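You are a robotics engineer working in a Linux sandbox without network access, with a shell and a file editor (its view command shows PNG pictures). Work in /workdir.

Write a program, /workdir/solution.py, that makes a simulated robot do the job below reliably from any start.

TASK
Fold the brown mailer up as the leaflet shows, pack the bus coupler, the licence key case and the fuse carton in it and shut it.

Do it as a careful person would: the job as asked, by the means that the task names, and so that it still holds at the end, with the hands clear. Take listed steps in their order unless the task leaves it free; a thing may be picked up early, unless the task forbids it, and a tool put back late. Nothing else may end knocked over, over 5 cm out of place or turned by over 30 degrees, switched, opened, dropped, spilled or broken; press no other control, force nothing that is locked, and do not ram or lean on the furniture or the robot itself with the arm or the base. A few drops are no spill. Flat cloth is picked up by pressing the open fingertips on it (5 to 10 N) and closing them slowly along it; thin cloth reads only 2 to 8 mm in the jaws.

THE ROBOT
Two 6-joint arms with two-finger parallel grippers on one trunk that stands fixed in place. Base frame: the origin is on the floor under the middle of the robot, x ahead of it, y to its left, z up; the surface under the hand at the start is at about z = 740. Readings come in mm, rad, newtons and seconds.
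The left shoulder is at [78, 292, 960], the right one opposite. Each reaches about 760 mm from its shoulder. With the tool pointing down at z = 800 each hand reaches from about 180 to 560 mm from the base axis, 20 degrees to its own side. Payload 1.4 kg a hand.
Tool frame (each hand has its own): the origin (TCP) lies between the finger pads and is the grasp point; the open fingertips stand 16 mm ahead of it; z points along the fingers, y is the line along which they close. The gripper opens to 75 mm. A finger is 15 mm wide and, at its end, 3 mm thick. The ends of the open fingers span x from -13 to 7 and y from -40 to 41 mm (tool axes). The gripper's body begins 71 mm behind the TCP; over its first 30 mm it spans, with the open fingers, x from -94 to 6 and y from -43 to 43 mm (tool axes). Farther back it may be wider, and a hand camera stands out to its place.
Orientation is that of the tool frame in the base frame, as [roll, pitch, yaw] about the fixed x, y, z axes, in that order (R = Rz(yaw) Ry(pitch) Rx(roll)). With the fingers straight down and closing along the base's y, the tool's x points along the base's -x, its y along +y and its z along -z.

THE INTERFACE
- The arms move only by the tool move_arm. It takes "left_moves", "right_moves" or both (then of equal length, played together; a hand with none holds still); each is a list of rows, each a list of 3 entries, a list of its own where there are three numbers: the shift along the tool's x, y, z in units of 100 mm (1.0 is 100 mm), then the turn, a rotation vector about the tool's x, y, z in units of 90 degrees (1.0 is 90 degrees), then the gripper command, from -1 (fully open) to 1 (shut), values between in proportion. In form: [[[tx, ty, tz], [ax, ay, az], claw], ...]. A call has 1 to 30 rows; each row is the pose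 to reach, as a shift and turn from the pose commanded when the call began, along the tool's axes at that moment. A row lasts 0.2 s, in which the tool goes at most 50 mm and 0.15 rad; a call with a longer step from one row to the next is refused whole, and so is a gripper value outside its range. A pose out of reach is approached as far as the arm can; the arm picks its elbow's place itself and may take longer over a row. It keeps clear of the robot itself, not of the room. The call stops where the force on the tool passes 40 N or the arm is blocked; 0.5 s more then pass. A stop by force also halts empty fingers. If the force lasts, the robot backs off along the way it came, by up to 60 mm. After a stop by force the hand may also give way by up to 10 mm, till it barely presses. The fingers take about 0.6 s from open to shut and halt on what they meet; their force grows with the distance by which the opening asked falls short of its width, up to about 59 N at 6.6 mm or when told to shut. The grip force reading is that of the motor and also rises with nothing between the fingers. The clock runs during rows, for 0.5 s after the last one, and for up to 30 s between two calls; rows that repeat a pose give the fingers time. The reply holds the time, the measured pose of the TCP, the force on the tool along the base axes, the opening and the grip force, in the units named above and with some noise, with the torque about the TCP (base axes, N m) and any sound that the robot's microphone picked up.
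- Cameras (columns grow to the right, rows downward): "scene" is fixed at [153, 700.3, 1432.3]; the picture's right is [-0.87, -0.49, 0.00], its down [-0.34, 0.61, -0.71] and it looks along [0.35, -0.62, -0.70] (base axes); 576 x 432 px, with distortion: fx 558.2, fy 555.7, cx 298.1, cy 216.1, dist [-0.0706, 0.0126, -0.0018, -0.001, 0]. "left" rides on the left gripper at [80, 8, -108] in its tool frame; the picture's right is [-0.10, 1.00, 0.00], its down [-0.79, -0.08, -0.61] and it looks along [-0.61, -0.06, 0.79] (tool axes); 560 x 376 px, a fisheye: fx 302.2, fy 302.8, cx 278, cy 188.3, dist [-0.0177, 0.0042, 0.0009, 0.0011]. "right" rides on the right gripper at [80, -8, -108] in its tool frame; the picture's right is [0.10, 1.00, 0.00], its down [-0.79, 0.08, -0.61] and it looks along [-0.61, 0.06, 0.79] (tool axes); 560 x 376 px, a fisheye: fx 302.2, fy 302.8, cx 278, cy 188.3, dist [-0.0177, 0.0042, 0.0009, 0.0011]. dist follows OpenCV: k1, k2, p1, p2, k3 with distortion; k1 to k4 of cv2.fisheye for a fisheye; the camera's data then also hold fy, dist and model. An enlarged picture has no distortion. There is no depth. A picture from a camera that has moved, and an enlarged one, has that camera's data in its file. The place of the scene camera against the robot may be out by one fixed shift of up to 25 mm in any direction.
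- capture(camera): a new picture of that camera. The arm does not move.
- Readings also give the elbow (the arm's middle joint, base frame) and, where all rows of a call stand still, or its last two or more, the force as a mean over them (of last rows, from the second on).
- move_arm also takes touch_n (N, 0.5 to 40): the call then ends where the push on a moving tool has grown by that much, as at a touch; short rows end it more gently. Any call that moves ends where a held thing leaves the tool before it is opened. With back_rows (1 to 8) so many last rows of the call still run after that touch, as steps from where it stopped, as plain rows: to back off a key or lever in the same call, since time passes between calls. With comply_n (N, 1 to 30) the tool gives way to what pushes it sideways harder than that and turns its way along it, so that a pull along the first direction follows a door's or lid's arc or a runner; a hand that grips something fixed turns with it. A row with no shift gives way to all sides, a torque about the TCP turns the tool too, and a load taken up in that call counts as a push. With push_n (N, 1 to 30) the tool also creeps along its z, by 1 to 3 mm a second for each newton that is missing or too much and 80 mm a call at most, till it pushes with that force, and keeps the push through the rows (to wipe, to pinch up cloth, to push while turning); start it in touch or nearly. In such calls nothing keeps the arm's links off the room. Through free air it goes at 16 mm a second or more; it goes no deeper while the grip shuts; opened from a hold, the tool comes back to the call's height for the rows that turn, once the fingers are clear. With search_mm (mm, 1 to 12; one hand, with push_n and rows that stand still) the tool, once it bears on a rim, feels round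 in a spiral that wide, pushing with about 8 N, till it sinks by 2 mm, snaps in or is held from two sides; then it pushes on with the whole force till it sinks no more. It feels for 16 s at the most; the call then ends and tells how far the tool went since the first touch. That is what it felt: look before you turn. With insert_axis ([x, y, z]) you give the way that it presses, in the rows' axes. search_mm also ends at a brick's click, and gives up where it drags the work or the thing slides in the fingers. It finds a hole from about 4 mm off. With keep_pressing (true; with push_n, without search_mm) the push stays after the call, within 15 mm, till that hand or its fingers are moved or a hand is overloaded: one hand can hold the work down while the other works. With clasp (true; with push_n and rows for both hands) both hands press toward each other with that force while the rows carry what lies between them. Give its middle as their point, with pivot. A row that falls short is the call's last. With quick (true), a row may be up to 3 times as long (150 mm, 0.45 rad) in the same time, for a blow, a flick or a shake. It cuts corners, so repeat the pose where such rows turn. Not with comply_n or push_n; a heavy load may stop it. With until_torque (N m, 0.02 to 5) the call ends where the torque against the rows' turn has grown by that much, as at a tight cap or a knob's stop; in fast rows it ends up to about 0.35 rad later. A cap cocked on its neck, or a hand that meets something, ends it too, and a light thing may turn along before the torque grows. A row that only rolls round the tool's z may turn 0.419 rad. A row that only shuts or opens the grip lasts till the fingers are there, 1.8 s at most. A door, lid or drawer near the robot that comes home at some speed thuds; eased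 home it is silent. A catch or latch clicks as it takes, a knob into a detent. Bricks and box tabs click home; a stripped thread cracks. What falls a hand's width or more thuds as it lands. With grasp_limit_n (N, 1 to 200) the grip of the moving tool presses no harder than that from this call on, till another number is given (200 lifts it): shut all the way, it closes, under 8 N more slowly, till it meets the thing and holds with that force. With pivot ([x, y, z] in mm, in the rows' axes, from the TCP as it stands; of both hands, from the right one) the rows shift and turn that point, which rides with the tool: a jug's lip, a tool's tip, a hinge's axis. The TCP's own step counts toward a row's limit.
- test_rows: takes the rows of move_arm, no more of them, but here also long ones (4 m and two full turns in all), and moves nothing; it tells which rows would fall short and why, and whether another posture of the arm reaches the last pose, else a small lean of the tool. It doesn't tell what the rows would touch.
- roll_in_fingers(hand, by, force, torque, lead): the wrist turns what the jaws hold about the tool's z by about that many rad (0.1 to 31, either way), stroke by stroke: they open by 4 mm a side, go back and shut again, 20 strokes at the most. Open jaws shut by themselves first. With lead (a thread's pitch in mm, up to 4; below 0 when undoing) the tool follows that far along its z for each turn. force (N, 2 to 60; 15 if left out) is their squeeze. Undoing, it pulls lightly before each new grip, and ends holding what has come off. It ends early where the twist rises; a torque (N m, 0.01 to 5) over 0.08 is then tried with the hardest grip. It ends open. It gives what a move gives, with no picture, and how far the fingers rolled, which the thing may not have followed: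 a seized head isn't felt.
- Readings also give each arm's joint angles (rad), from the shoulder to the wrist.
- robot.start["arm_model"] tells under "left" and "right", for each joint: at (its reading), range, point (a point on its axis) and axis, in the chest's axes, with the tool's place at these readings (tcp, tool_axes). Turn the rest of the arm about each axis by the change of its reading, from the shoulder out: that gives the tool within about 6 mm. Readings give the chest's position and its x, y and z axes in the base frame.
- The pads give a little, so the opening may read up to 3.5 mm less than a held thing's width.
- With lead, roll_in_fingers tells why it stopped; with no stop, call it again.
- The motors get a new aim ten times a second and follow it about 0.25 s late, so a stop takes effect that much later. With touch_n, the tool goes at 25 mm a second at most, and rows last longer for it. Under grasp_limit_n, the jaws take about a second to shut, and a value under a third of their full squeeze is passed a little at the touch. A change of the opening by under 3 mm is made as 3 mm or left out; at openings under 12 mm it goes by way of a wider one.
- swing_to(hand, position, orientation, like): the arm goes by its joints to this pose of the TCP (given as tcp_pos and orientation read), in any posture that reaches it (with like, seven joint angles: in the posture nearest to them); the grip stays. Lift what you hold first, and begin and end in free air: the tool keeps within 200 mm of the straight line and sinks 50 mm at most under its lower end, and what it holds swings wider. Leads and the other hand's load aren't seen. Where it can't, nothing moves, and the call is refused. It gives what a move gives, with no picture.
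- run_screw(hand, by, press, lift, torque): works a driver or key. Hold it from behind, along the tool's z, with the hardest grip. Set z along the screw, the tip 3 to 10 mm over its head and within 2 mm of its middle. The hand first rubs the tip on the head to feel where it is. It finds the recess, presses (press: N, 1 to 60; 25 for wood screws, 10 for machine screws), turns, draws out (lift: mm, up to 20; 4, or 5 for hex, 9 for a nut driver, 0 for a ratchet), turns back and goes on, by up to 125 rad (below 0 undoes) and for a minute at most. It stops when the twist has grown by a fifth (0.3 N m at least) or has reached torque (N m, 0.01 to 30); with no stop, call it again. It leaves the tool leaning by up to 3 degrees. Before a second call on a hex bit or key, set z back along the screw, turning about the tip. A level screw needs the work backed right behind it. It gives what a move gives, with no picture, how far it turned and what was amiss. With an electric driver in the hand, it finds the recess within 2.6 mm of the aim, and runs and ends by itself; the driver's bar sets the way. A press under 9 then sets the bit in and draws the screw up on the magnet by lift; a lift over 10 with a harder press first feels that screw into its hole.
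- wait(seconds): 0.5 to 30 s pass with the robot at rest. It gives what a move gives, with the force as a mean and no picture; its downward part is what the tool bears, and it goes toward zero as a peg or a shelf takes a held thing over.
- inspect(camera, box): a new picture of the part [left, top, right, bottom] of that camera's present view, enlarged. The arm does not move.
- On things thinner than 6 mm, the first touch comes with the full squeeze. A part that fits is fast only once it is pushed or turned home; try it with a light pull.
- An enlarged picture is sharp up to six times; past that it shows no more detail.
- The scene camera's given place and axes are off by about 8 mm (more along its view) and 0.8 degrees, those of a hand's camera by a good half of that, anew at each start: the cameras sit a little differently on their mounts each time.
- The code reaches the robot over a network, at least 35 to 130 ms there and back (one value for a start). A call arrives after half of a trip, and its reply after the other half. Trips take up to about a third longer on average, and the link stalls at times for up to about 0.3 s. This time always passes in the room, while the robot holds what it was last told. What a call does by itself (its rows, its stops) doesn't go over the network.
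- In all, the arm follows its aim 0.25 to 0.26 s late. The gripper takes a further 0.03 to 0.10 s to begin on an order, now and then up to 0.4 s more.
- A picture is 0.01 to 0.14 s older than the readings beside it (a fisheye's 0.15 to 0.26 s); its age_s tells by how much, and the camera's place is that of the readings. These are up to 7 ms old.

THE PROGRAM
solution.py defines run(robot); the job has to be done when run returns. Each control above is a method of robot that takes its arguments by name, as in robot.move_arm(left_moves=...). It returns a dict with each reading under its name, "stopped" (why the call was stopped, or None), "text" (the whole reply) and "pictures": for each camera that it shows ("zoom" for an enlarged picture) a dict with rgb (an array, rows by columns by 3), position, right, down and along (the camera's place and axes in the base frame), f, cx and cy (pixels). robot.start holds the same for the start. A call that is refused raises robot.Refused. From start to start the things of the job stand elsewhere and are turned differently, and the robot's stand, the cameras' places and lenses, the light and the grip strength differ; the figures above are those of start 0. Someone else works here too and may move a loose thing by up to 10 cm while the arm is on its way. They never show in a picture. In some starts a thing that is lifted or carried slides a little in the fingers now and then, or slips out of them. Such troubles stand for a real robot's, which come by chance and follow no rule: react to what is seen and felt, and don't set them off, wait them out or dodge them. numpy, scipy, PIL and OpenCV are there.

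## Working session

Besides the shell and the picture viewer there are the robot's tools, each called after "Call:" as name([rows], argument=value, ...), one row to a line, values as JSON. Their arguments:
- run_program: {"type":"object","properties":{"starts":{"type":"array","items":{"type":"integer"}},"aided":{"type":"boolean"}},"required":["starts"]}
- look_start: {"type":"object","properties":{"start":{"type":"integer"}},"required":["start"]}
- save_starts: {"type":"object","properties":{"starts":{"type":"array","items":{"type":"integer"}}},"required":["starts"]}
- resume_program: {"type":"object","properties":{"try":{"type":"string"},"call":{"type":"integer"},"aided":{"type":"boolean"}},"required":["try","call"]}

Start 0 reads:
time: 0.0
left_tcp_pos: [275.8, 188.4, 1013.8]
left_orientation: [3.138, 0.002, 3.141]
left_force: [0.2, 0.2, 0.2]
left_moment: [0.03, 0.0, 0.01]
left_gripper_width: 74.9
left_grip_force: 0.0
left_joint angles: [0.407, 0.047, 0.0, 1.642, 1.452, 1.574, 0.407]
left_elbow: [89.9, 286.9, 1224.0]
right_tcp_pos: [324.7, -77.7, 951.1]
right_orientation: [-3.138, 0.002, -3.138]
right_force: [0.6, -0.1, -0.9]
right_moment: [-0.01, 0.02, 0.0]
right_gripper_width: 74.9
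right_grip_force: 0.0
right_joint angles: [0.627, 0.424, 0.0, 1.424, 1.295, 1.574, 0.623]
right_elbow: [164.0, -225.1, 1201.1]
chest position: [0.2, 0.2, 959.9]
chest axes: [[1.0, 0.0004, 0.0], [-0.0004, 1.0, 0.0], [0.0, 0.0, 1.0]]
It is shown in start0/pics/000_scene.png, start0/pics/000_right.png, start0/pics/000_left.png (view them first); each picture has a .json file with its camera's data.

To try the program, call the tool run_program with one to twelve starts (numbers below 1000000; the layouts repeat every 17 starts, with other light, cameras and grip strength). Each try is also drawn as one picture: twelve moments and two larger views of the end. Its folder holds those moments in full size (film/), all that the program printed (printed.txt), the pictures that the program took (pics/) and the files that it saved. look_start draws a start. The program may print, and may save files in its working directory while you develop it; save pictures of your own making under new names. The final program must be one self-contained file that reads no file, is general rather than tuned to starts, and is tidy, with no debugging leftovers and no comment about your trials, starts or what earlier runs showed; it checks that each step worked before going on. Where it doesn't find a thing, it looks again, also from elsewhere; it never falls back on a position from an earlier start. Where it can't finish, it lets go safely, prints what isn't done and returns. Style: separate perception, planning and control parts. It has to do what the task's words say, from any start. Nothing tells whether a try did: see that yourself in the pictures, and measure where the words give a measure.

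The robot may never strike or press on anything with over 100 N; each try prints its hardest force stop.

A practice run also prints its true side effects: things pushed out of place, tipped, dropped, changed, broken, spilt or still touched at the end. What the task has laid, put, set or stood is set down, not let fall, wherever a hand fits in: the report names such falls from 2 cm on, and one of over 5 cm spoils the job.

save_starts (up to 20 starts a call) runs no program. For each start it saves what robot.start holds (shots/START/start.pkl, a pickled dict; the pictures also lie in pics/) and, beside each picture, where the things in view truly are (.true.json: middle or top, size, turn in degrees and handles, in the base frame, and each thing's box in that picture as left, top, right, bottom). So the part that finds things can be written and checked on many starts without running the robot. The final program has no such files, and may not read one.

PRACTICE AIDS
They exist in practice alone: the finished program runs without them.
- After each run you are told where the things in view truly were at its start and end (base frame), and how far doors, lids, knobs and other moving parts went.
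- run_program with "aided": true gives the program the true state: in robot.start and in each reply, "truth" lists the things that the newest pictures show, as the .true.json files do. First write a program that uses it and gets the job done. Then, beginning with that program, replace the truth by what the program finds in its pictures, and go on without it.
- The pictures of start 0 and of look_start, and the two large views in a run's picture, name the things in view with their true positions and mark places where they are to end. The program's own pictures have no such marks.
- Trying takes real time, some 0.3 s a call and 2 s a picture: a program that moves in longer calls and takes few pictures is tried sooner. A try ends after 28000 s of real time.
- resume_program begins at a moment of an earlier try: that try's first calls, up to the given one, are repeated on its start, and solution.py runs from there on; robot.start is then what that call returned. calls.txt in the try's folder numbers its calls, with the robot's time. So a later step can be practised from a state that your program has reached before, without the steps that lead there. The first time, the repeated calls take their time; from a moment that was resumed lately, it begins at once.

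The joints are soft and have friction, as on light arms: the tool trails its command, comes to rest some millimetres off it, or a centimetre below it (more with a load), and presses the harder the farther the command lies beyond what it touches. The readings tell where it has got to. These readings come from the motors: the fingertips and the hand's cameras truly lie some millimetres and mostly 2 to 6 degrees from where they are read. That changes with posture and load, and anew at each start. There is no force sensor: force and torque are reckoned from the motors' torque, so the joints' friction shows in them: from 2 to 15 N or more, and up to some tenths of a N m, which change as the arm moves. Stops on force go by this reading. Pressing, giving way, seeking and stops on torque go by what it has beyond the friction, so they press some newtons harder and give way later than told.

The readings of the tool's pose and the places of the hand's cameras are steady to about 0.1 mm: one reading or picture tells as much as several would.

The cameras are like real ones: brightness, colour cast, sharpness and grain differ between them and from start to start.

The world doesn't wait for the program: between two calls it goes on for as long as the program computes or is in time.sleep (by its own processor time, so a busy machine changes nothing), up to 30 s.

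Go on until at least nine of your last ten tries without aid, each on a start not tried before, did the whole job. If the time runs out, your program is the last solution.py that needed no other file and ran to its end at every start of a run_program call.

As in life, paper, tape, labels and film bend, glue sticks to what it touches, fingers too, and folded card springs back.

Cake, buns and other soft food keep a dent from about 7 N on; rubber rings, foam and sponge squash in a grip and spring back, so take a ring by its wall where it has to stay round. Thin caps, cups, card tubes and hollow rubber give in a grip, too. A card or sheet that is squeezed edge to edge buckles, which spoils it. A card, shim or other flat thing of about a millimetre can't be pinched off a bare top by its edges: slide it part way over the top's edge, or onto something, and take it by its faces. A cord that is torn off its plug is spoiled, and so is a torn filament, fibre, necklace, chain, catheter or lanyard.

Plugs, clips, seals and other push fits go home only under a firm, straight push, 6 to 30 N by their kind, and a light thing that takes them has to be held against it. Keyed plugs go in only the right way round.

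```bash
cd /workdir; ls -laR . | head -50; cat start0/pics/*.json; nproc; free -g; python3 -V
```

```text
.:
total 16
drwxr-xr-x  4 agent agent 4096 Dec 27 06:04 .
drwxr-xr-x 22 root  root  4096 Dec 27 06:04 ..
drwxr-xr-x  2 agent agent 4096 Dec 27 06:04 pics
drwxr-xr-x  3 agent agent 4096 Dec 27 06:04 start0

./pics:
total 8
drwxr-xr-x 2 agent agent 4096 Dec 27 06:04 .
drwxr-xr-x 4 agent agent 4096 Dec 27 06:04 ..

./start0:
total 12
drwxr-xr-x 3 agent agent 4096 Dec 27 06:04 .
drwxr-xr-x 4 agent agent 4096 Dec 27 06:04 ..
drwxr-xr-x 2 agent agent 4096 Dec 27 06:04 pics

./start0/pics:
total 1044
drwxr-xr-x 2 agent agent   4096 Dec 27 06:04 .
drwxr-xr-x 3 agent agent   4096 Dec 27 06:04 ..
-rw-r--r-- 1 agent agent    272 Jan  1  1970 000_left.json
-rw-r--r-- 1 agent agent 301084 Jan  1  1970 000_left.png
-rw-r--r-- 1 agent agent    273 Jan  1  1970 000_right.json
-rw-r--r-- 1 agent agent 332393 Jan  1  1970 000_right.png
-rw-r--r-- 1 agent agent    276 Jan  1  1970 000_scene.json
-rw-r--r-- 1 agent agent 406421 Jan  1  1970 000_scene.png
{"position": [195.8, 196.0, 1122.2], "right": [0.096, 0.9954, 0.0025], "down": [0.7859, -0.0774, 0.6135], "along": [0.6109, -0.0569, -0.7897], "f": 302.2, "cx": 278.0, "cy": 188.3, "fy": 302.8, "dist": [-0.0177, 0.0042, 0.0009, 0.0011], "model": "fisheye", "age_s": 0.223}{"position": [245.3, -85.5, 1059.6], "right": [-0.1013, 0.9948, -0.0036], "down": [0.7849, 0.0821, 0.6141], "along": [0.6113, 0.0594, -0.7892], "f": 302.2, "cx": 278.0, "cy": 188.3, "fy": 302.8, "dist": [-0.0177, 0.0042, 0.0009, 0.0011], "model": "fisheye", "age_s": 0.169}{"position": [153.0, 700.3, 1432.3], "right": [-0.8729, -0.4879, 0.0], "down": [-0.3422, 0.6123, -0.7128], "along": [0.3478, -0.6222, -0.7014], "f": 558.2, "cx": 298.1, "cy": 216.1, "fy": 555.7, "dist":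 [-0.0706, 0.0126, -0.0018, -0.001, 0], "model": "radial", "age_s": 0.045}2
               total        used        free      shared  buff/cache   available
Mem:               3           0           3           0           0           3
Swap:              0           0           0
Python 3.13.15
```

View /workdir/start0/pics/000_scene.png

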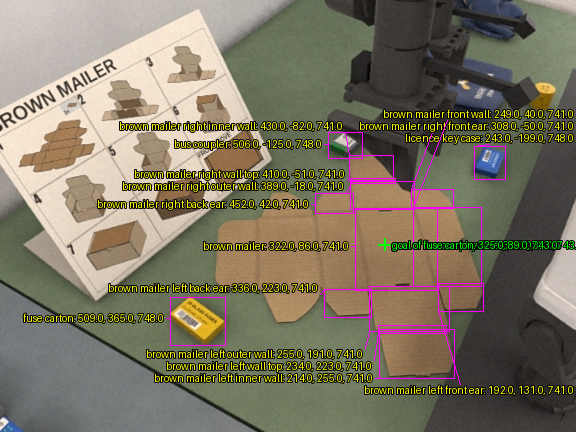

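View /workdir/start0/pics/000_right.png

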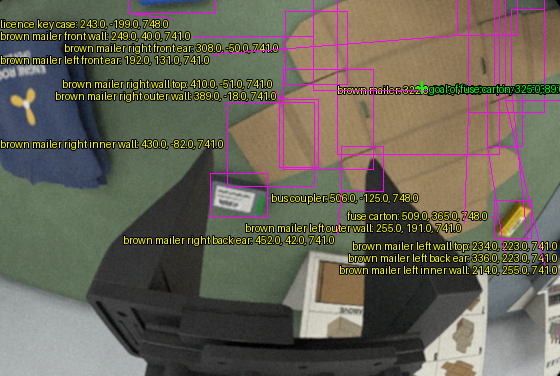

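View /workdir/start0/pics/000_left.png

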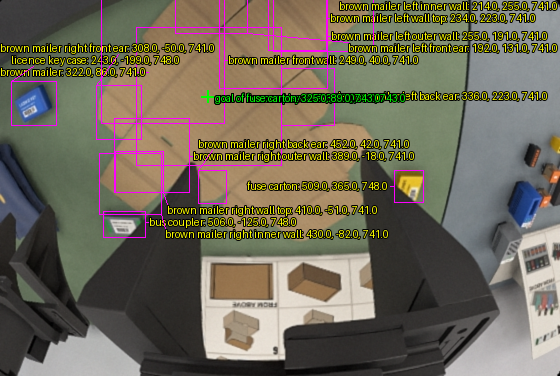

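Call:
save_starts(starts=[0,1,2,3,4,5,6,7,8,9,10,11,12,13,14,15,16])

```text
shots/0: start.pkl, pics/000_scene.true.json, pics/000_right.true.json, pics/000_left.true.json
shots/1: start.pkl, pics/000_scene.true.json, pics/000_right.true.json, pics/000_left.true.json
shots/2: start.pkl, pics/000_scene.true.json, pics/000_right.true.json, pics/000_left.true.json
shots/3: start.pkl, pics/000_scene.true.json, pics/000_right.true.json, pics/000_left.true.json
shots/4: start.pkl, pics/000_scene.true.json, pics/000_right.true.json, pics/000_left.true.json
shots/5: start.pkl, pics/000_scene.true.json, pics/000_right.true.json, pics/000_left.true.json
shots/6: start.pkl, pics/000_scene.true.json, pics/000_right.true.json, pics/000_left.true.json
shots/7: start.pkl, pics/000_scene.true.json, pics/000_right.true.json, pics/000_left.true.json
shots/8: start.pkl, pics/000_scene.true.json, pics/000_right.true.json, pics/000_left.true.json
shots/9: start.pkl, pics/000_scene.true.json, pics/000_right.true.json, pics/000_left.true.json
shots/10: start.pkl, pics/000_scene.true.json, pics/000_right.true.json, pics/000_left.true.json
shots/11: start.pkl, pics/000_scene.true.json, pics/000_right.true.json, pics/000_left.true.json
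shots/12: start.pkl, pics/000_scene.true.json, pics/000_right.true.json, pics/000_left.true.json
shots/13: start.pkl, pics/000_scene.true.json, pics/000_right.true.json, pics/000_left.true.json
shots/14: start.pkl, pics/000_scene.true.json, pics/000_right.true.json, pics/000_left.true.json
shots/15: start.pkl, pics/000_scene.true.json, pics/000_right.true.json, pics/000_left.true.json
shots/16: start.pkl, pics/000_scene.true.json, pics/000_right.true.json, pics/000_left.true.json
```

```bash
cd /workdir; ls -R shots/0; cat shots/0/pics/000_scene.true.json; echo; python3 -c "
import pickle
s=pickle.load(open('shots/0/start.pkl','rb'))
for k,v in s.items():
    if k!='pictures': print(k,v)
for k,v in s['pictures'].items(): print(k,{a:(b if a!='rgb' else b.shape) for a,b in v.items()})
"; pip list 2>/dev/null
```

```text
shots/0:
pics
start.pkl

shots/0/pics:
000_left.json
000_left.png
000_left.true.json
000_right.json
000_right.png
000_right.true.json
000_scene.json
000_scene.png
000_scene.true.json
{"time_s": 0.0, "things": [{"name": "brown mailer", "centre": [322.0, 86.0, 741.0], "size": [176.0, 103.0, 3.0], "yaw": -57.0, "tilt": 0, "foot_top_z": [740.0, 743.0], "box": [355, 208, 437, 290]}, {"name": "bus coupler", "centre": [506.0, -125.0, 748.0], "size": [78.0, 46.0, 16.0], "yaw": 82.0, "tilt": 0, "foot_top_z": [740.0, 756.0], "box": [328, 132, 362, 158]}, {"name": "brown mailer inside", "top": [325.0, 89.0, 743.0], "size": [132.0, 76.0], "yaw": -57.0}, {"name": "licence key case", "centre": [243.0, -199.0, 748.0], "size": [72.0, 44.0, 16.0], "yaw": 92.0, "tilt": 0, "foot_top_z": [740.0, 756.0], "box": [474, 146, 505, 179]}, {"name": "fuse carton", "centre": [509.0, 365.0, 748.0], "size": [70.0, 40.0, 16.0], "yaw": 171.0, "tilt": 0, "foot_top_z": [740.0, 756.0], "box":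 [170, 297, 225, 345]}, {"name": "brown mailer right front ear", "centre": [308.0, -50.0, 741.0], "handles": [[320.0, -62.0, 741.0]], "moves": "turns", "axis": [-0.84, -0.54, 0.0], "pivot": [294.0, -32.0, 741.0], "now": -0.0, "shut_open": [90.0, 0.0], "box": [411, 189, 453, 208]}, {"name": "brown mailer right outer wall", "centre": [389.0, -18.0, 741.0], "moves": "turns", "axis": [-0.84, -0.54, 0.0], "pivot": [370.0, 12.0, 741.0], "now": -0.0, "shut_open": [90.0, 0.0], "box": [350, 181, 414, 209]}, {"name": "brown mailer right wall top", "centre": [410.0, -51.0, 741.0], "moves": "turns", "axis": [-0.84, -0.54, 0.0], "pivot": [408.0, -48.0, 741.0], "now": -0.0, "shut_open": [90.0, 0.0], "box": [351, 178, 395, 183]}, {"name": "brown mailer right inner wall", "centre": [430.0, -82.0, 741.0], "handles": [[445.0, -106.0, 741.0]], "moves": "turns", "axis": [-0.84, -0.54, 0.0], "pivot": [412.0, -53.0, 741.0], "now": -0.0, "shut_open": [90.0, 0.0], "box": [349, 155, 393, 180]}, {"name": "brown mailer front wall", "centre": [249.0, 40.0, 741.0], "moves": "turns", "axis": [-0.54, 0.84, 0.0], "pivot": [279.0, 59.0, 741.0], "now": 0.0, "shut_open": [90.0, 0.0], "box": [413, 207, 481, 286]}, {"name": "brown mailer left outer wall", "centre": [255.0, 191.0, 741.0], "moves": "turns", "axis": [0.84, 0.54, 0.0], "pivot": [274.0, 161.0, 741.0], "now": -0.0, "shut_open": [90.0, 0.0], "box": [369, 286, 449, 331]}, {"name": "brown mailer right back ear", "centre": [452.0, 42.0, 741.0], "handles": [[458.0, 26.0, 741.0]], "moves": "turns", "axis": [-0.84, -0.54, 0.0], "pivot": [442.0, 62.0, 741.0], "now": 0.0, "shut_open": [90.0, 0.0], "box": [315, 193, 353, 213]}, {"name": "brown mailer left wall top", "centre": [234.0, 223.0, 741.0], "moves": "turns", "axis": [0.84, 0.54, 0.0], "pivot": [236.0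, 220.0, 741.0], "now": -0.0, "shut_open": [90.0, 0.0], "box": [378, 325, 446, 333]}, {"name": "brown mailer left back ear", "centre": [336.0, 223.0, 741.0], "handles": [[324.0, 235.0, 741.0]], "moves": "turns", "axis": [0.84, 0.54, 0.0], "pivot": [350.0, 205.0, 741.0], "now": 0.0, "shut_open": [90.0, 0.0], "box": [324, 289, 371, 317]}, {"name": "brown mailer left inner wall", "centre": [214.0, 255.0, 741.0], "handles": [[199.0, 278.0, 741.0]], "moves": "turns", "axis": [0.84, 0.54, 0.0], "pivot": [232.0, 226.0, 741.0], "now": -0.0, "shut_open": [90.0, 0.0], "box": [379, 329, 454, 378]}, {"name": "brown mailer left front ear", "centre": [192.0, 131.0, 741.0], "handles": [[186.0, 147.0, 741.0]], "moves": "turns", "axis": [0.84, 0.54, 0.0], "pivot": [202.0, 110.0, 741.0], "now": -0.0, "shut_open": [90.0, 0.0], "box": [438, 283, 483, 311]}]}
stopped None
text time: 0.0
left_tcp_pos: [275.8, 188.4, 1013.8]
left_orientation: [3.138, 0.002, 3.141]
left_force: [0.2, 0.2, 0.2]
left_moment: [0.03, 0.0, 0.01]
left_gripper_width: 74.9
left_grip_force: 0.0
left_joint angles: [0.407, 0.047, 0.0, 1.642, 1.452, 1.574, 0.407]
left_elbow: [89.9, 286.9, 1224.0]
right_tcp_pos: [324.7, -77.7, 951.1]
right_orientation: [-3.138, 0.002, -3.138]
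right_force: [0.6, -0.1, -0.9]
right_moment: [-0.01, 0.02, 0.0]
right_gripper_width: 74.9
right_grip_force: 0.0
right_joint angles: [0.627, 0.424, 0.0, 1.424, 1.295, 1.574, 0.623]
right_elbow: [164.0, -225.1, 1201.1]
chest position: [0.2, 0.2, 959.9]
chest axes: [[1.0, 0.0004, 0.0], [-0.0004, 1.0, 0.0], [0.0, 0.0, 1.0]]
time 0.0
left_tcp_pos [275.8, 188.4, 1013.8]
left_orientation [3.138, 0.002, 3.141]
left_force [0.2, 0.2, 0.2]
left_moment [0.03, 0.0, 0.01]
left_gripper_width 74.9
left_grip_force 0.0
left_joint angles [0.407, 0.047, 0.0, 1.642, 1.452, 1.574, 0.407]
left_elbow [89.9, 286.9, 1224.0]
right_tcp_pos [324.7, -77.7, 951.1]
right_orientation [-3.138, 0.002, -3.138]
right_force [0.6, -0.1, -0.9]
right_moment [-0.01, 0.02, 0.0]
right_gripper_width 74.9
right_grip_force 0.0
right_joint angles [0.627, 0.424, 0.0, 1.424, 1.295, 1.574, 0.623]
right_elbow [164.0, -225.1, 1201.1]
chest position [0.2, 0.2, 959.9]
chest axes [[1.0, 0.0004, 0.0], [-0.0004, 1.0, 0.0], [0.0, 0.0, 1.0]]
arm_model {'left': {'at': [0.40736, 0.04765, 0.0, 1.64166, 1.45229, 1.57376, 0.40736], 'range': [[-2.58309, 3.01942], [-1.53589, 2.05949], [0.0, 0.0], [0.03491, 3.05433], [-1.53589, 1.53589], [0.03491, 3.10669], [-2.05949, 2.05949]], 'point': [[60.0, 300.0, -40.9], [78.4, 292.1, 0.0], [78.4, 292.1, 0.0], [89.9, 287.1, 263.7], [319.8, 187.9, 294.3], [356.1, 172.3, 220.3], [319.8, 188.0, 185.0]], 'axis': [[0.0, 0.0, -1.0], [0.3962, 0.9182, 0.0], [0.0, 0.0, 0.0], [0.3962, 0.9182, 0.0], [0.3962, 0.9182, 0.0], [0.9182, -0.3962, 0.0], [-0.0012, -0.0027, 1.0]], 'slides': [False, False, False, False, False, False, False], 'tcp': [276.0, 188.4, 54.0], 'tool_axes': [[-1.0, 0.0, -0.0012], [0.0, 1.0, 0.0027], [0.0012, 0.0027, -1.0]]}, 'right': {'at': [0.62588, 0.42342, 0.0, 1.42367, 1.29451, 1.57464, 0.62343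], 'range': [[-2.58309, 3.01942], [-1.53589, 2.05949], [0.0, 0.0], [0.03491, 3.05433], [-1.53589, 1.53589], [0.03491, 3.10669], [-2.05949, 2.05949]], 'point': [[60.0, -300.0, -40.9], [76.2, -288.3, 0.0], [76.2, -288.3, 0.0], [164.1, -224.7, 240.7], [368.4, -77.0, 231.6], [400.4, -53.9, 157.6], [368.5, -77.2, 122.3]], 'axis': [[0.0, 0.0, 1.0], [-0.5858, 0.8104, 0.0], [0.0, 0.0, 0.0], [-0.5858, 0.8104, 0.0], [-0.5858, 0.8104, 0.0], [-0.8104, -0.5858, 0.0], [0.0022, -0.0031, -1.0]], 'slides': [False, False, False, False, False, False, False], 'tcp': [324.8, -77.7, -8.8], 'tool_axes': [[-1.0, -0.0025, -0.0022], [-0.0025, 1.0, -0.0031], [0.0022, -0.0031, -1.0]]}}
scene {'position': array([ 153. ,  700.3, 1432.3]), 'right': array([-0.8729, -0.4879,  0.    ]), 'down': array([-0.3422,  0.6123, -0.7128]), 'along': array([ 0.3478, -0.6222, -0.7014]), 'f': 558.2, 'cx': 298.1, 'cy': 216.1, 'fy': 555.7, 'dist': array([-0.0706,  0.0126, -0.0018, -0.001 ,  0.    ]), 'model': 'radial', 'age_s': 0.045, 'rgb': (432, 576, 3)}
right {'position': array([ 245.3,  -85.5, 1059.6]), 'right': array([-0.1013,  0.9948, -0.0036]), 'down': array([0.7849, 0.0821, 0.6141]), 'along': array([ 0.6113,  0.0594, -0.7892]), 'f': 302.2, 'cx': 278.0, 'cy': 188.3, 'fy': 302.8, 'dist': array([-0.0177,  0.0042,  0.0009,  0.0011]), 'model': 'fisheye', 'age_s': 0.169, 'rgb': (376, 560, 3)}
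left {'position': array([ 195.8,  196. , 1122.2]), 'right': array([0.096 , 0.9954, 0.0025]), 'down': array([ 0.7859, -0.0774,  0.6135]), 'along': array([ 0.6109, -0.0569, -0.7897]), 'f': 302.2, 'cx': 278.0, 'cy': 188.3, 'fy': 302.8, 'dist': array([-0.0177,  0.0042,  0.0009,  0.0011]), 'model': 'fisheye', 'age_s': 0.223, 'rgb': (376, 560, 3)}
```

```bash
cd /workdir; mkdir -p tmp; python3 -c "
from PIL import Image
for j,r in enumerate([range(0,6),range(6,12),range(12,17)]):
    im=Image.new('RGB',(576*3,432*2))
    for i,s in enumerate(r):
        im.paste(Image.open(f'shots/{s}/pics/000_scene.png'),((i%3)*576,(i//3)*432))
    im.save(f'tmp/m{j}.png')
"
```

```text
(no output)
```

View /workdir/tmp/m0.png

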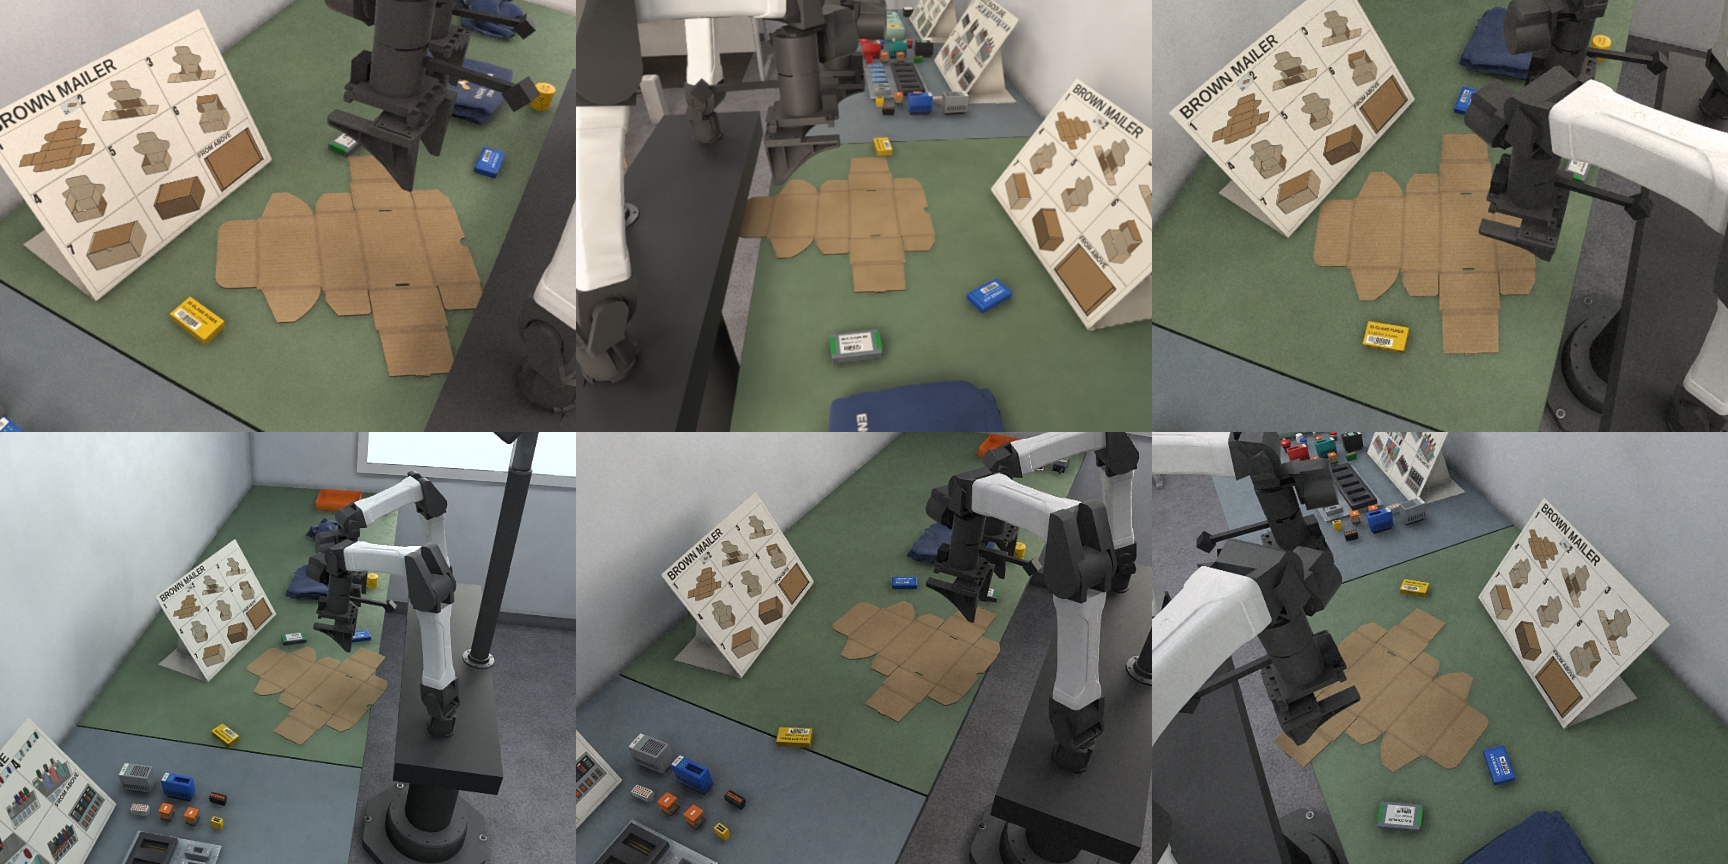

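View /workdir/tmp/m1.png

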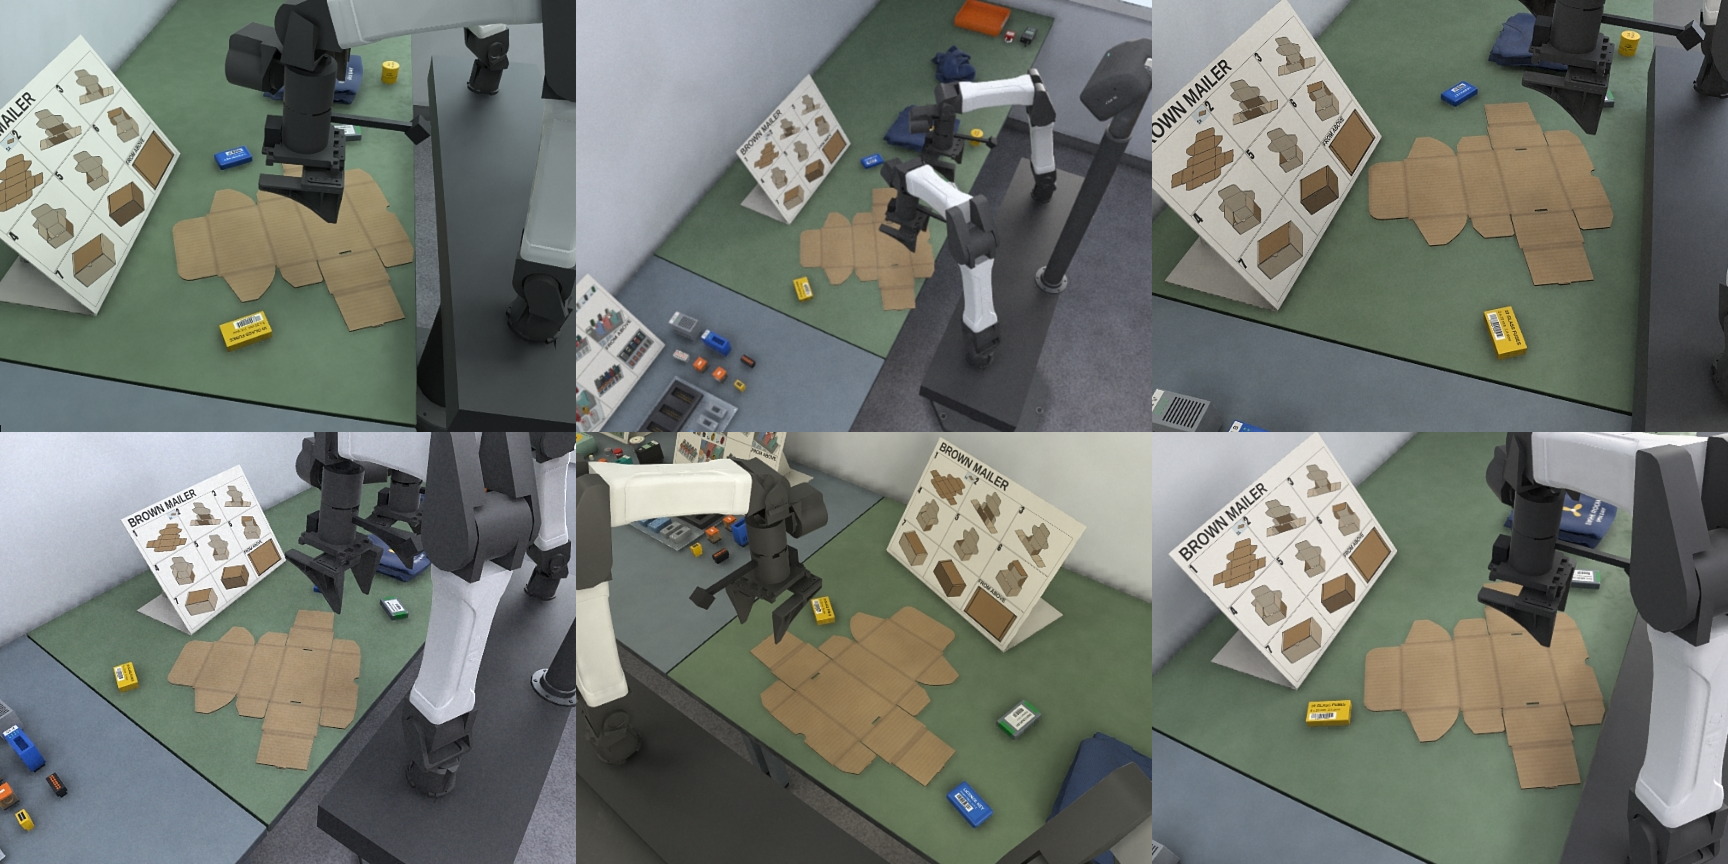

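View /workdir/tmp/m2.png

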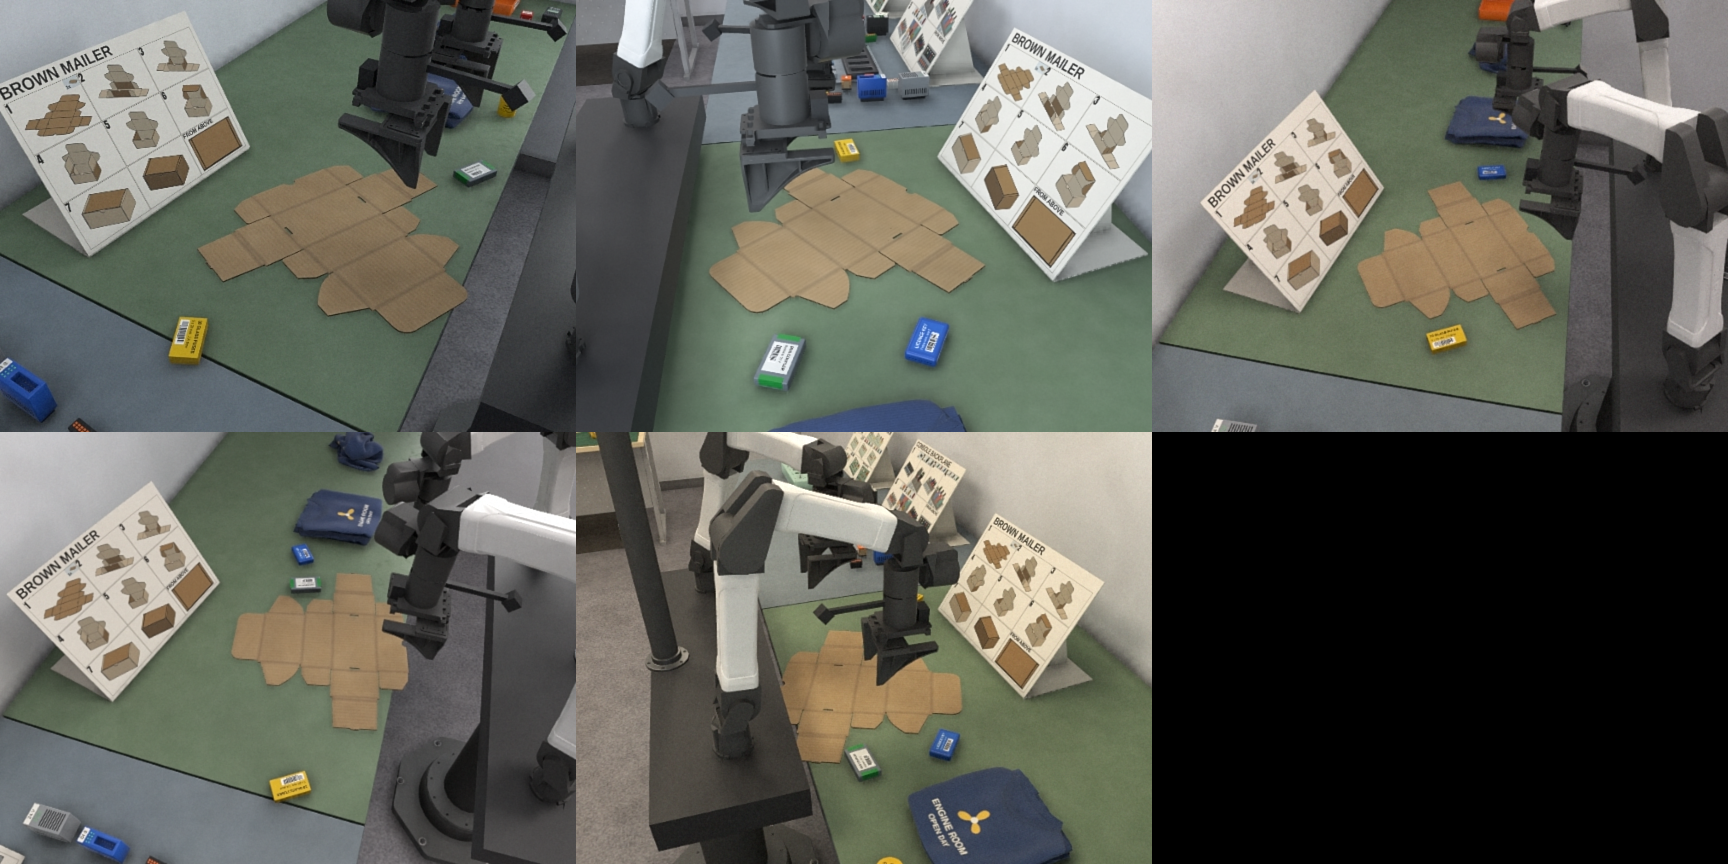

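```bash
cd /workdir; python3 -c "
import json,glob
for s in range(17):
    T={}
    for f in glob.glob(f'shots/{s}/pics/*.true.json'):
        for t in json.load(open(f))['things']: T[t['name']]=t
    print(s)
    for n,t in T.items():
        if 'moves' not in t: print('   ',n,t.get('centre',t.get('top')),t['size'],t['yaw'])
    print('   ',[n[13:] for n,t in T.items() if 'moves' in t and not any(w in n for w in ['front ear','back ear','wall'])])
"; python3 -c "
import sys
for m in ['numpy','scipy','cv2','PIL','matplotlib','mujoco','torch','sklearn','skimage','numba']:
    try:
        print(m,__import__(m).__version__)
    except Exception as e: print(m,'no')
"; which gcc g++
```

```text
0
    brown mailer [322.0, 86.0, 741.0] [176.0, 103.0, 3.0] -57.0
    bus coupler [506.0, -125.0, 748.0] [78.0, 46.0, 16.0] 82.0
    brown mailer inside [325.0, 89.0, 743.0] [132.0, 76.0] -57.0
    licence key case [243.0, -199.0, 748.0] [72.0, 44.0, 16.0] 92.0
    fuse carton [509.0, 365.0, 748.0] [70.0, 40.0, 16.0] 171.0
    []
1
    brown mailer [427.0, 135.0, 741.0] [176.0, 103.0, 3.0] 88.0
    bus coupler [369.0, -219.0, 748.0] [78.0, 46.0, 16.0] 3.0
    brown mailer inside [423.0, 135.0, 743.0] [132.0, 76.0] 88.0
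    licence key case [609.0, -133.0, 748.0] [72.0, 44.0, 16.0] -153.0
    fuse carton [476.0, 418.0, 748.0] [70.0, 40.0, 16.0] 94.0
    ['right lid wing', 'lid', 'left lid wing', 'tuck flap']
2
    brown mailer [455.0, 53.0, 741.0] [176.0, 103.0, 3.0] -71.0
    bus coupler [284.0, -161.0, 748.0] [78.0, 46.0, 16.0] 84.0
    brown mailer inside [459.0, 54.0, 743.0] [132.0, 76.0] -71.0
    licence key case [553.0, -258.0, 748.0] [72.0, 44.0, 16.0] 91.0
    fuse carton [521.0, 296.0, 748.0] [70.0, 40.0, 16.0] -171.0
    []
3
    brown mailer [353.0, 79.0, 741.0] [176.0, 103.0, 3.0] -114.0
    bus coupler [523.0, -154.0, 748.0] [78.0, 46.0, 16.0] 22.0
    brown mailer inside [357.0, 78.0, 743.0] [132.0, 76.0] -114.0
    licence key case [311.0, -207.0, 748.0] [72.0, 44.0, 16.0] -157.0
    fuse carton [613.0, 320.0, 748.0] [70.0, 40.0, 16.0] -33.0
    ['right lid wing']
4
    brown mailer [416.0, 20.0, 741.0] [176.0, 103.0, 3.0] -101.0
    bus coupler [386.0, -275.0, 748.0] [78.0, 46.0, 16.0] 7.0
    brown mailer inside [420.0, 19.0, 743.0] [132.0, 76.0] -101.0
    licence key case [608.0, -228.0, 748.0] [72.0, 44.0, 16.0] -155.0
    fuse carton [596.0, 397.0, 748.0] [70.0, 40.0, 16.0] 22.0
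    []
5
    brown mailer [418.0, 129.0, 741.0] [176.0, 103.0, 3.0] -155.0
    bus coupler [353.0, -191.0, 748.0] [78.0, 46.0, 16.0] 147.0
    brown mailer inside [420.0, 126.0, 743.0] [132.0, 76.0] -155.0
    licence key case [563.0, -192.0, 748.0] [72.0, 44.0, 16.0] 76.0
    fuse carton [636.0, 337.0, 748.0] [70.0, 40.0, 16.0] -41.0
    ['right lid wing']
6
    brown mailer [346.0, 41.0, 741.0] [176.0, 103.0, 3.0] -66.0
    bus coupler [350.0, -237.0, 748.0] [78.0, 46.0, 16.0] -165.0
    brown mailer inside [350.0, 43.0, 743.0] [132.0, 76.0] -66.0
    licence key case [571.0, -109.0, 748.0] [72.0, 44.0, 16.0] 35.0
    fuse carton [446.0, 302.0, 748.0] [70.0, 40.0, 16.0] 32.0
    ['left lid wing']
7
    brown mailer [434.0, -3.0, 741.0] [176.0, 103.0, 3.0] -60.0
    bus coupler [349.0, -296.0, 748.0] [78.0, 46.0, 16.0] 136.0
    brown mailer inside [438.0, -1.0, 743.0] [132.0, 76.0] -60.0
    licence key case [646.0, -298.0, 748.0] [72.0, 44.0, 16.0] -129.0
    fuse carton [598.0, 267.0, 748.0] [70.0, 40.0, 16.0] -44.0
    ['left lid wing', 'lid']
8
    brown mailer [350.0, -95.0, 741.0] [176.0, 103.0, 3.0] -68.0
    bus coupler [263.0, -373.0, 748.0] [78.0, 46.0, 16.0] 20.0
    brown mailer inside [354.0, -94.0, 743.0] [132.0, 76.0] -68.0
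    licence key case [538.0, -314.0, 748.0] [72.0, 44.0, 16.0] 62.0
    fuse carton [331.0, 236.0, 748.0] [70.0, 40.0, 16.0] 119.0
    []
9
    brown mailer [403.0, 153.0, 741.0] [176.0, 103.0, 3.0] -62.0
    bus coupler [359.0, -181.0, 748.0] [78.0, 46.0, 16.0] -37.0
    brown mailer inside [407.0, 155.0, 743.0] [132.0, 76.0] -62.0
    licence key case [547.0, -155.0, 748.0] [72.0, 44.0, 16.0] -163.0
    fuse carton [697.0, 395.0, 748.0] [70.0, 40.0, 16.0] 154.0
    []
10
    brown mailer [407.0, 117.0, 741.0] [176.0, 103.0, 3.0] -96.0
    bus coupler [555.0, -187.0, 748.0] [78.0, 46.0, 16.0] 165.0
    brown mailer inside [411.0, 117.0, 743.0] [132.0, 76.0] -96.0
    licence key case [351.0, -192.0, 748.0] [72.0, 44.0, 16.0] -108.0
    fuse carton [566.0, 302.0, 748.0] [70.0, 40.0, 16.0] -129.0
    earplugs [302.0, -460.0, 762.0] [44.0, 44.0, 45.0] -90.0
    folded blue t-shirt [498.0, -408.0, 750.0] [215.0, 244.0, 21.0] -91.0
    []
11
    brown mailer [321.0, -25.0, 741.0] [176.0, 103.0, 3.0] -61.0
    bus coupler [292.0, -301.0, 748.0] [78.0, 46.0, 16.0] 17.0
    brown mailer inside [324.0, -23.0, 743.0] [132.0, 76.0] -61.0
    licence key case [429.0, -309.0, 748.0] [72.0, 44.0, 16.0] -86.0
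    fuse carton [584.0, 208.0, 748.0] [70.0, 40.0, 16.0] -153.0
    ['left lid wing']
12
    brown mailer [506.0, 98.0, 741.0] [176.0, 103.0, 3.0] 62.0
    bus coupler [301.0, -159.0, 748.0] [78.0, 46.0, 16.0] -120.0
    brown mailer inside [502.0, 100.0, 743.0] [132.0, 76.0] 62.0
    licence key case [451.0, -189.0, 748.0] [72.0, 44.0, 16.0] 101.0
    fuse carton [546.0, 451.0, 748.0] [70.0, 40.0, 16.0] 115.0
    ['tuck flap', 'lid', 'right lid wing', 'left lid wing']
13
    brown mailer [463.0, 64.0, 741.0] [176.0, 103.0, 3.0] 124.0
    bus coupler [301.0, -253.0, 748.0] [78.0, 46.0, 16.0] -111.0
    brown mailer inside [460.0, 62.0, 743.0] [132.0, 76.0] 124.0
    licence key case [500.0, -251.0, 748.0] [72.0, 44.0, 16.0] 60.0
    fuse carton [461.0, 307.0, 748.0] [70.0, 40.0, 16.0] 95.0
    ['right lid wing', 'tuck flap', 'left lid wing', 'lid']
14
    brown mailer [437.0, -77.0, 741.0] [176.0, 103.0, 3.0] -55.0
    bus coupler [336.0, -365.0, 748.0] [78.0, 46.0, 16.0] 114.0
    brown mailer inside [440.0, -74.0, 743.0] [132.0, 76.0] -55.0
    licence key case [458.0, -339.0, 748.0] [72.0, 44.0, 16.0] -165.0
    fuse carton [471.0, 195.0, 748.0] [70.0, 40.0, 16.0] -151.0
    folded blue t-shirt [495.0, -562.0, 771.0] [215.0, 244.0, 21.0] -89.0
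    []
15
    brown mailer [450.0, -11.0, 741.0] [176.0, 103.0, 3.0] -78.0
    bus coupler [613.0, -157.0, 748.0] [78.0, 46.0, 16.0] 20.0
    brown mailer inside [454.0, -10.0, 743.0] [132.0, 76.0] -78.0
    licence key case [655.0, -274.0, 748.0] [72.0, 44.0, 16.0] -55.0
    fuse carton [491.0, 379.0, 748.0] [70.0, 40.0, 16.0] 33.0
    []
16
    brown mailer [294.0, -49.0, 741.0] [176.0, 103.0, 3.0] -112.0
    bus coupler [287.0, -300.0, 748.0] [78.0, 46.0, 16.0] 95.0
    brown mailer inside [297.0, -50.0, 743.0] [132.0, 76.0] -112.0
    licence key case [456.0, -303.0, 748.0] [72.0, 44.0, 16.0] 50.0
    fuse carton [599.0, 262.0, 748.0] [70.0, 40.0, 16.0] -145.0
    ['right lid wing']
numpy 2.3.5
scipy 1.16.1
cv2 4.12.0
PIL 12.3.0
matplotlib no
mujoco 3.10.0
torch no
sklearn no
skimage no
numba nowhich: no gcc in (/usr/local/sbin:/usr/local/bin:/usr/sbin:/usr/bin:/sbin:/bin)
which: no g++ in (/usr/local/sbin:/usr/local/bin:/usr/sbin:/usr/bin:/sbin:/bin)
```

```bash
cd /workdir; python3 -c "
import json,glob,numpy as np
for s in [1,12,13]:
    T={}
    for f in glob.glob(f'shots/{s}/pics/*.true.json'):
        for t in json.load(open(f))['things']: T[t['name']]=t
    m=T['brown mailer']; c=np.array(m['centre']); 
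    ax=np.array(T['brown mailer front wall']['axis'])
    a=np.radians(m['yaw']); R=np.array([[np.cos(a),-np.sin(a),0],[np.sin(a),np.cos(a),0],[0,0,1]])
    print(s,m)
    for n,t in T.items():
        if 'moves' in t: print('   %-18s'%n[13:],'c',np.round(R.T@(np.array(t['centre'])-c),1),'piv',np.round(R.T@(np.array(t['pivot'])-c),1),'ax',np.round(R.T@np.array(t['axis']),1),'h',[np.round(R.T@(np.array(h)-c),1) for h in t.get('handles',[])],t['shut_open'],t['now'])
"
cat > solution.py <<'E'
import numpy as np
from PIL import Image
def run(robot):
    for t in robot.start.get('truth',[]): print(t)
    for i,b in enumerate([[0,0,280,210],[0,100,120,190],[70,60,190,150],[140,30,260,120],[30,160,150,250],[100,115,220,205],[160,80,280,170],[60,200,180,290],[120,150,240,240],[180,115,300,205],[200,140,500,390],[340,230,460,320],[360,310,480,400],[200,180,360,330]]):
        r=robot.inspect(camera='scene',box=b)
        z=r['pictures']['zoom']
        print({k:(v if k!='rgb' else v.shape) for k,v in z.items()})
    print(r['text'])
    print(dir(robot))
E
```

```text
Traceback (most recent call last):
  File "<string>", line 8, in <module>
    ax=np.array(T['brown mailer front wall']['axis'])
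                ~^^^^^^^^^^^^^^^^^^^^^^^^^^^
KeyError: 'brown mailer front wall'
```

Call:
run_program(starts=[0], aided=true)

```text
start 0: the program ran to its end; ended at 1 s after 14 calls; force stops 0; side effects: none; picture: runs/002_start0/film.png
truly, at the start (base frame, mm): brown mailer middle [322.0, 86.0, 741.0], turned -57.0 degrees; bus coupler middle [506.0, -125.0, 748.0], turned 82.0 degrees; brown mailer inside top [325.0, 89.0, 743.0], turned -57.0 degrees; licence key case middle [243.0, -199.0, 748.0], turned 92.0 degrees; fuse carton middle [509.0, 365.0, 748.0], turned 171.0 degrees; brown mailer right front ear middle [308.0, -50.0, 741.0], turned to -0.0 degrees (shut 90.0, open 0.0); brown mailer right outer wall middle [389.0, -18.0, 741.0], turned to -0.0 degrees (shut 90.0, open 0.0); brown mailer right wall top middle [410.0, -51.0, 741.0], turned to -0.0 degrees (shut 90.0, open 0.0); brown mailer right inner wall middle [430.0, -82.0, 741.0], turned to -0.0 degrees (shut 90.0, open 0.0); brown mailer front wall middle [249.0, 40.0, 741.0], turned to 0.0 degrees (shut 90.0, open 0.0); brown mailer left outer wall middle [255.0, 191.0, 741.0], turned to -0.0 degrees (shut 90.0, open 0.0); brown mailer right back ear middle [452.0, 42.0, 741.0], turned to 0.0 degrees (shut 90.0, open 0.0); brown mailer left wall top middle [234.0, 223.0, 741.0], turned to -0.0 degrees (shut 90.0, open 0.0); brown mailer left back ear middle [336.0, 223.0, 741.0], turned to 0.0 degrees (shut 90.0, open 0.0); brown mailer left inner wall middle [214.0, 255.0, 741.0], turned to -0.0 degrees (shut 90.0, open 0.0); brown mailer left front ear middle [192.0, 131.0, 741.0], turned to -0.0 degrees (shut 90.0, open 0.0)
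truly, at the end (base frame, mm): brown mailer middle [322.0, 86.0, 741.0], turned -57.0 degrees; bus coupler middle [506.0, -125.0, 748.0], turned 82.0 degrees; brown mailer inside top [325.0, 89.0, 743.0], turned -57.0 degrees; licence key case middle [243.0, -199.0, 748.0], turned 92.0 degrees; fuse carton middle [509.0, 365.0, 748.0], turned 171.0 degrees; brown mailer right front ear middle [308.0, -50.0, 741.0], turned to -0.0 degrees (shut 90.0, open 0.0); brown mailer right outer wall middle [389.0, -18.0, 741.0], turned to -0.0 degrees (shut 90.0, open 0.0); brown mailer right wall top middle [410.0, -51.0, 741.0], turned to -0.0 degrees (shut 90.0, open 0.0); brown mailer right inner wall middle [430.0, -82.0, 741.0], turned to -0.0 degrees (shut 90.0, open 0.0); brown mailer front wall middle [249.0, 40.0, 741.0], turned to 0.0 degrees (shut 90.0, open 0.0); brown mailer left outer wall middle [255.0, 191.0, 741.0], turned to -0.0 degrees (shut 90.0, open 0.0); brown mailer right back ear middle [452.0, 42.0, 741.0], turned to 0.0 degrees (shut 90.0, open 0.0); brown mailer left wall top middle [234.0, 223.0, 741.0], turned to -0.0 degrees (shut 90.0, open 0.0); brown mailer left back ear middle [336.0, 223.0, 741.0], turned to 0.0 degrees (shut 90.0, open 0.0); brown mailer left inner wall middle [214.0, 255.0, 741.0], turned to -0.0 degrees (shut 90.0, open 0.0); brown mailer left front ear middle [192.0, 131.0, 741.0], turned to -0.0 degrees (shut 90.0, open 0.0)
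truly, parts that move: brown mailer right front ear turns from 90 (shut) to 0 (open) degrees: -0 at the start, -0 to -0 on the way, -0 at the end; brown mailer right outer wall turns from 90 (shut) to 0 (open) degrees: -0 at the start, -0 to -0 on the way, -0 at the end; brown mailer right wall top turns from 90 (shut) to 0 (open) degrees: -0 at the start, -0 to -0 on the way, -0 at the end; brown mailer right inner wall turns from 90 (shut) to 0 (open) degrees: -0 at the start, -0 to -0 on the way, -0 at the end; brown mailer front wall turns from 90 (shut) to 0 (open) degrees: 0 at the start, 0 to 0 on the way, 0 at the end; brown mailer left outer wall turns from 90 (shut) to 0 (open) degrees: -0 at the start, -0 to -0 on the way, -0 at the end; brown mailer right back ear turns from 90 (shut) to 0 (open) degrees: 0 at the start, 0 to 0 on the way, 0 at the end; brown mailer left wall top turns from 90 (shut) to 0 (open) degrees: -0 at the start, -0 to -0 on the way, -0 at the end
[-0.8729, -0.4879,  0.    ]), 'down': array([-0.3422,  0.6123, -0.7128]), 'along': array([ 0.3478, -0.6222, -0.7014]), 'f': 2660.3, 'cx': 662.3, 'cy': 655.5, 'age_s': 0.066, 'rgb': (435, 576, 3)}
{'position': array([ 153. ,  700.3, 1432.3]), 'right': array([-0.8729, -0.4879,  0.    ]), 'down': array([-0.3422,  0.6123, -0.7128]), 'along': array([ 0.3478, -0.6222, -0.7014]), 'f': 2615.7, 'cx': 1130.5, 'cy': 78.6, 'age_s': 0.089, 'rgb': (435, 576, 3)}
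{'position': array([ 153. ,  700.3, 1432.3]), 'right': array([-0.8729, -0.4879,  0.    ]), 'down': array([-0.3422,  0.6123, -0.7128]), 'along': array([ 0.3478, -0.6222, -0.7014]), 'f': 2654.6, 'cx': 852.5, 'cy': 318.4, 'age_s': 0.055, 'rgb': (435, 576, 3)}
{'position': array([ 153. ,  700.3, 1432.3]), 'right': array([-0.8729, -0.4879,  0.    ]), 'down': array([-0.3422,  0.6123, -0.7128]), 'along': array([ 0.3478, -0.6222, -0.7014]), 'f': 2669.8, 'cx': 566.9, 'cy': 487.8, 'age_s': 0.088, 'rgb': (435, 576, 3)}
{'position': array([ 153. ,  700.3, 1432.3]), 'right': array([-0.8729, -0.4879,  0.    ]), 'down': array([-0.3422,  0.6123, -0.7128]), 'along': array([ 0.3478, -0.6222, -0.7014]), 'f': 951.9, 'cx': 196.9, 'cy': 131.4, 'age_s': 0.044, 'rgb': (435, 576, 3)}
{'position': array([ 153. ,  700.3, 1432.3]), 'right': array([-0.8729, -0.4879,  0.    ]), 'down': array([-0.3422,  0.6123, -0.7128]), 'along': array([ 0.3478, -0.6222, -0.7014]), 'f': 2643.4, 'cx': -198.6, 'cy': -65.4, 'age_s': 0.078, 'rgb': (435, 576, 3)}
{'position': array([ 153. ,  700.3, 1432.3]), 'right': array([-0.8729, -0.4879,  0.    ]), 'down': array([-0.3422,  0.6123, -0.7128]), 'along': array([ 0.3478, -0.6222, -0.7014]), 'f': 2601.8, 'cx': -288.7, 'cy': -441.7, 'age_s': 0.044, 'rgb': (435, 576, 3)}
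{'position': array([ 153. ,  700.3, 1432.3]), 'right': array([-0.8729, -0.4879,  0.    ]), 'down': array([-0.3422,  0.6123, -0.7128]), 'along': array([ 0.3478, -0.6222, -0.7014]), 'f': 1604.2, 'cx': 340.2, 'cy': 104.3, 'age_s': 0.077, 'rgb': (435, 576, 3)}
2.87 times; it has an f, cx and cy of its own
['Refused', '__class__', '__delattr__', '__dict__', '__dir__', '__doc__', '__eq__', '__firstlineno__', '__format__', '__ge__', '__getattr__', '__getattribute__', '__getstate__', '__gt__', '__hash__', '__init__', '__init_subclass__', '__le__', '__lt__', '__module__', '__ne__', '__new__', '__reduce__', '__reduce_ex__', '__repr__', '__setattr__', '__sizeof__', '__static_attributes__', '__str__', '__subclasshook__', '__weakref__', '_answer', '_n', 'start']
```

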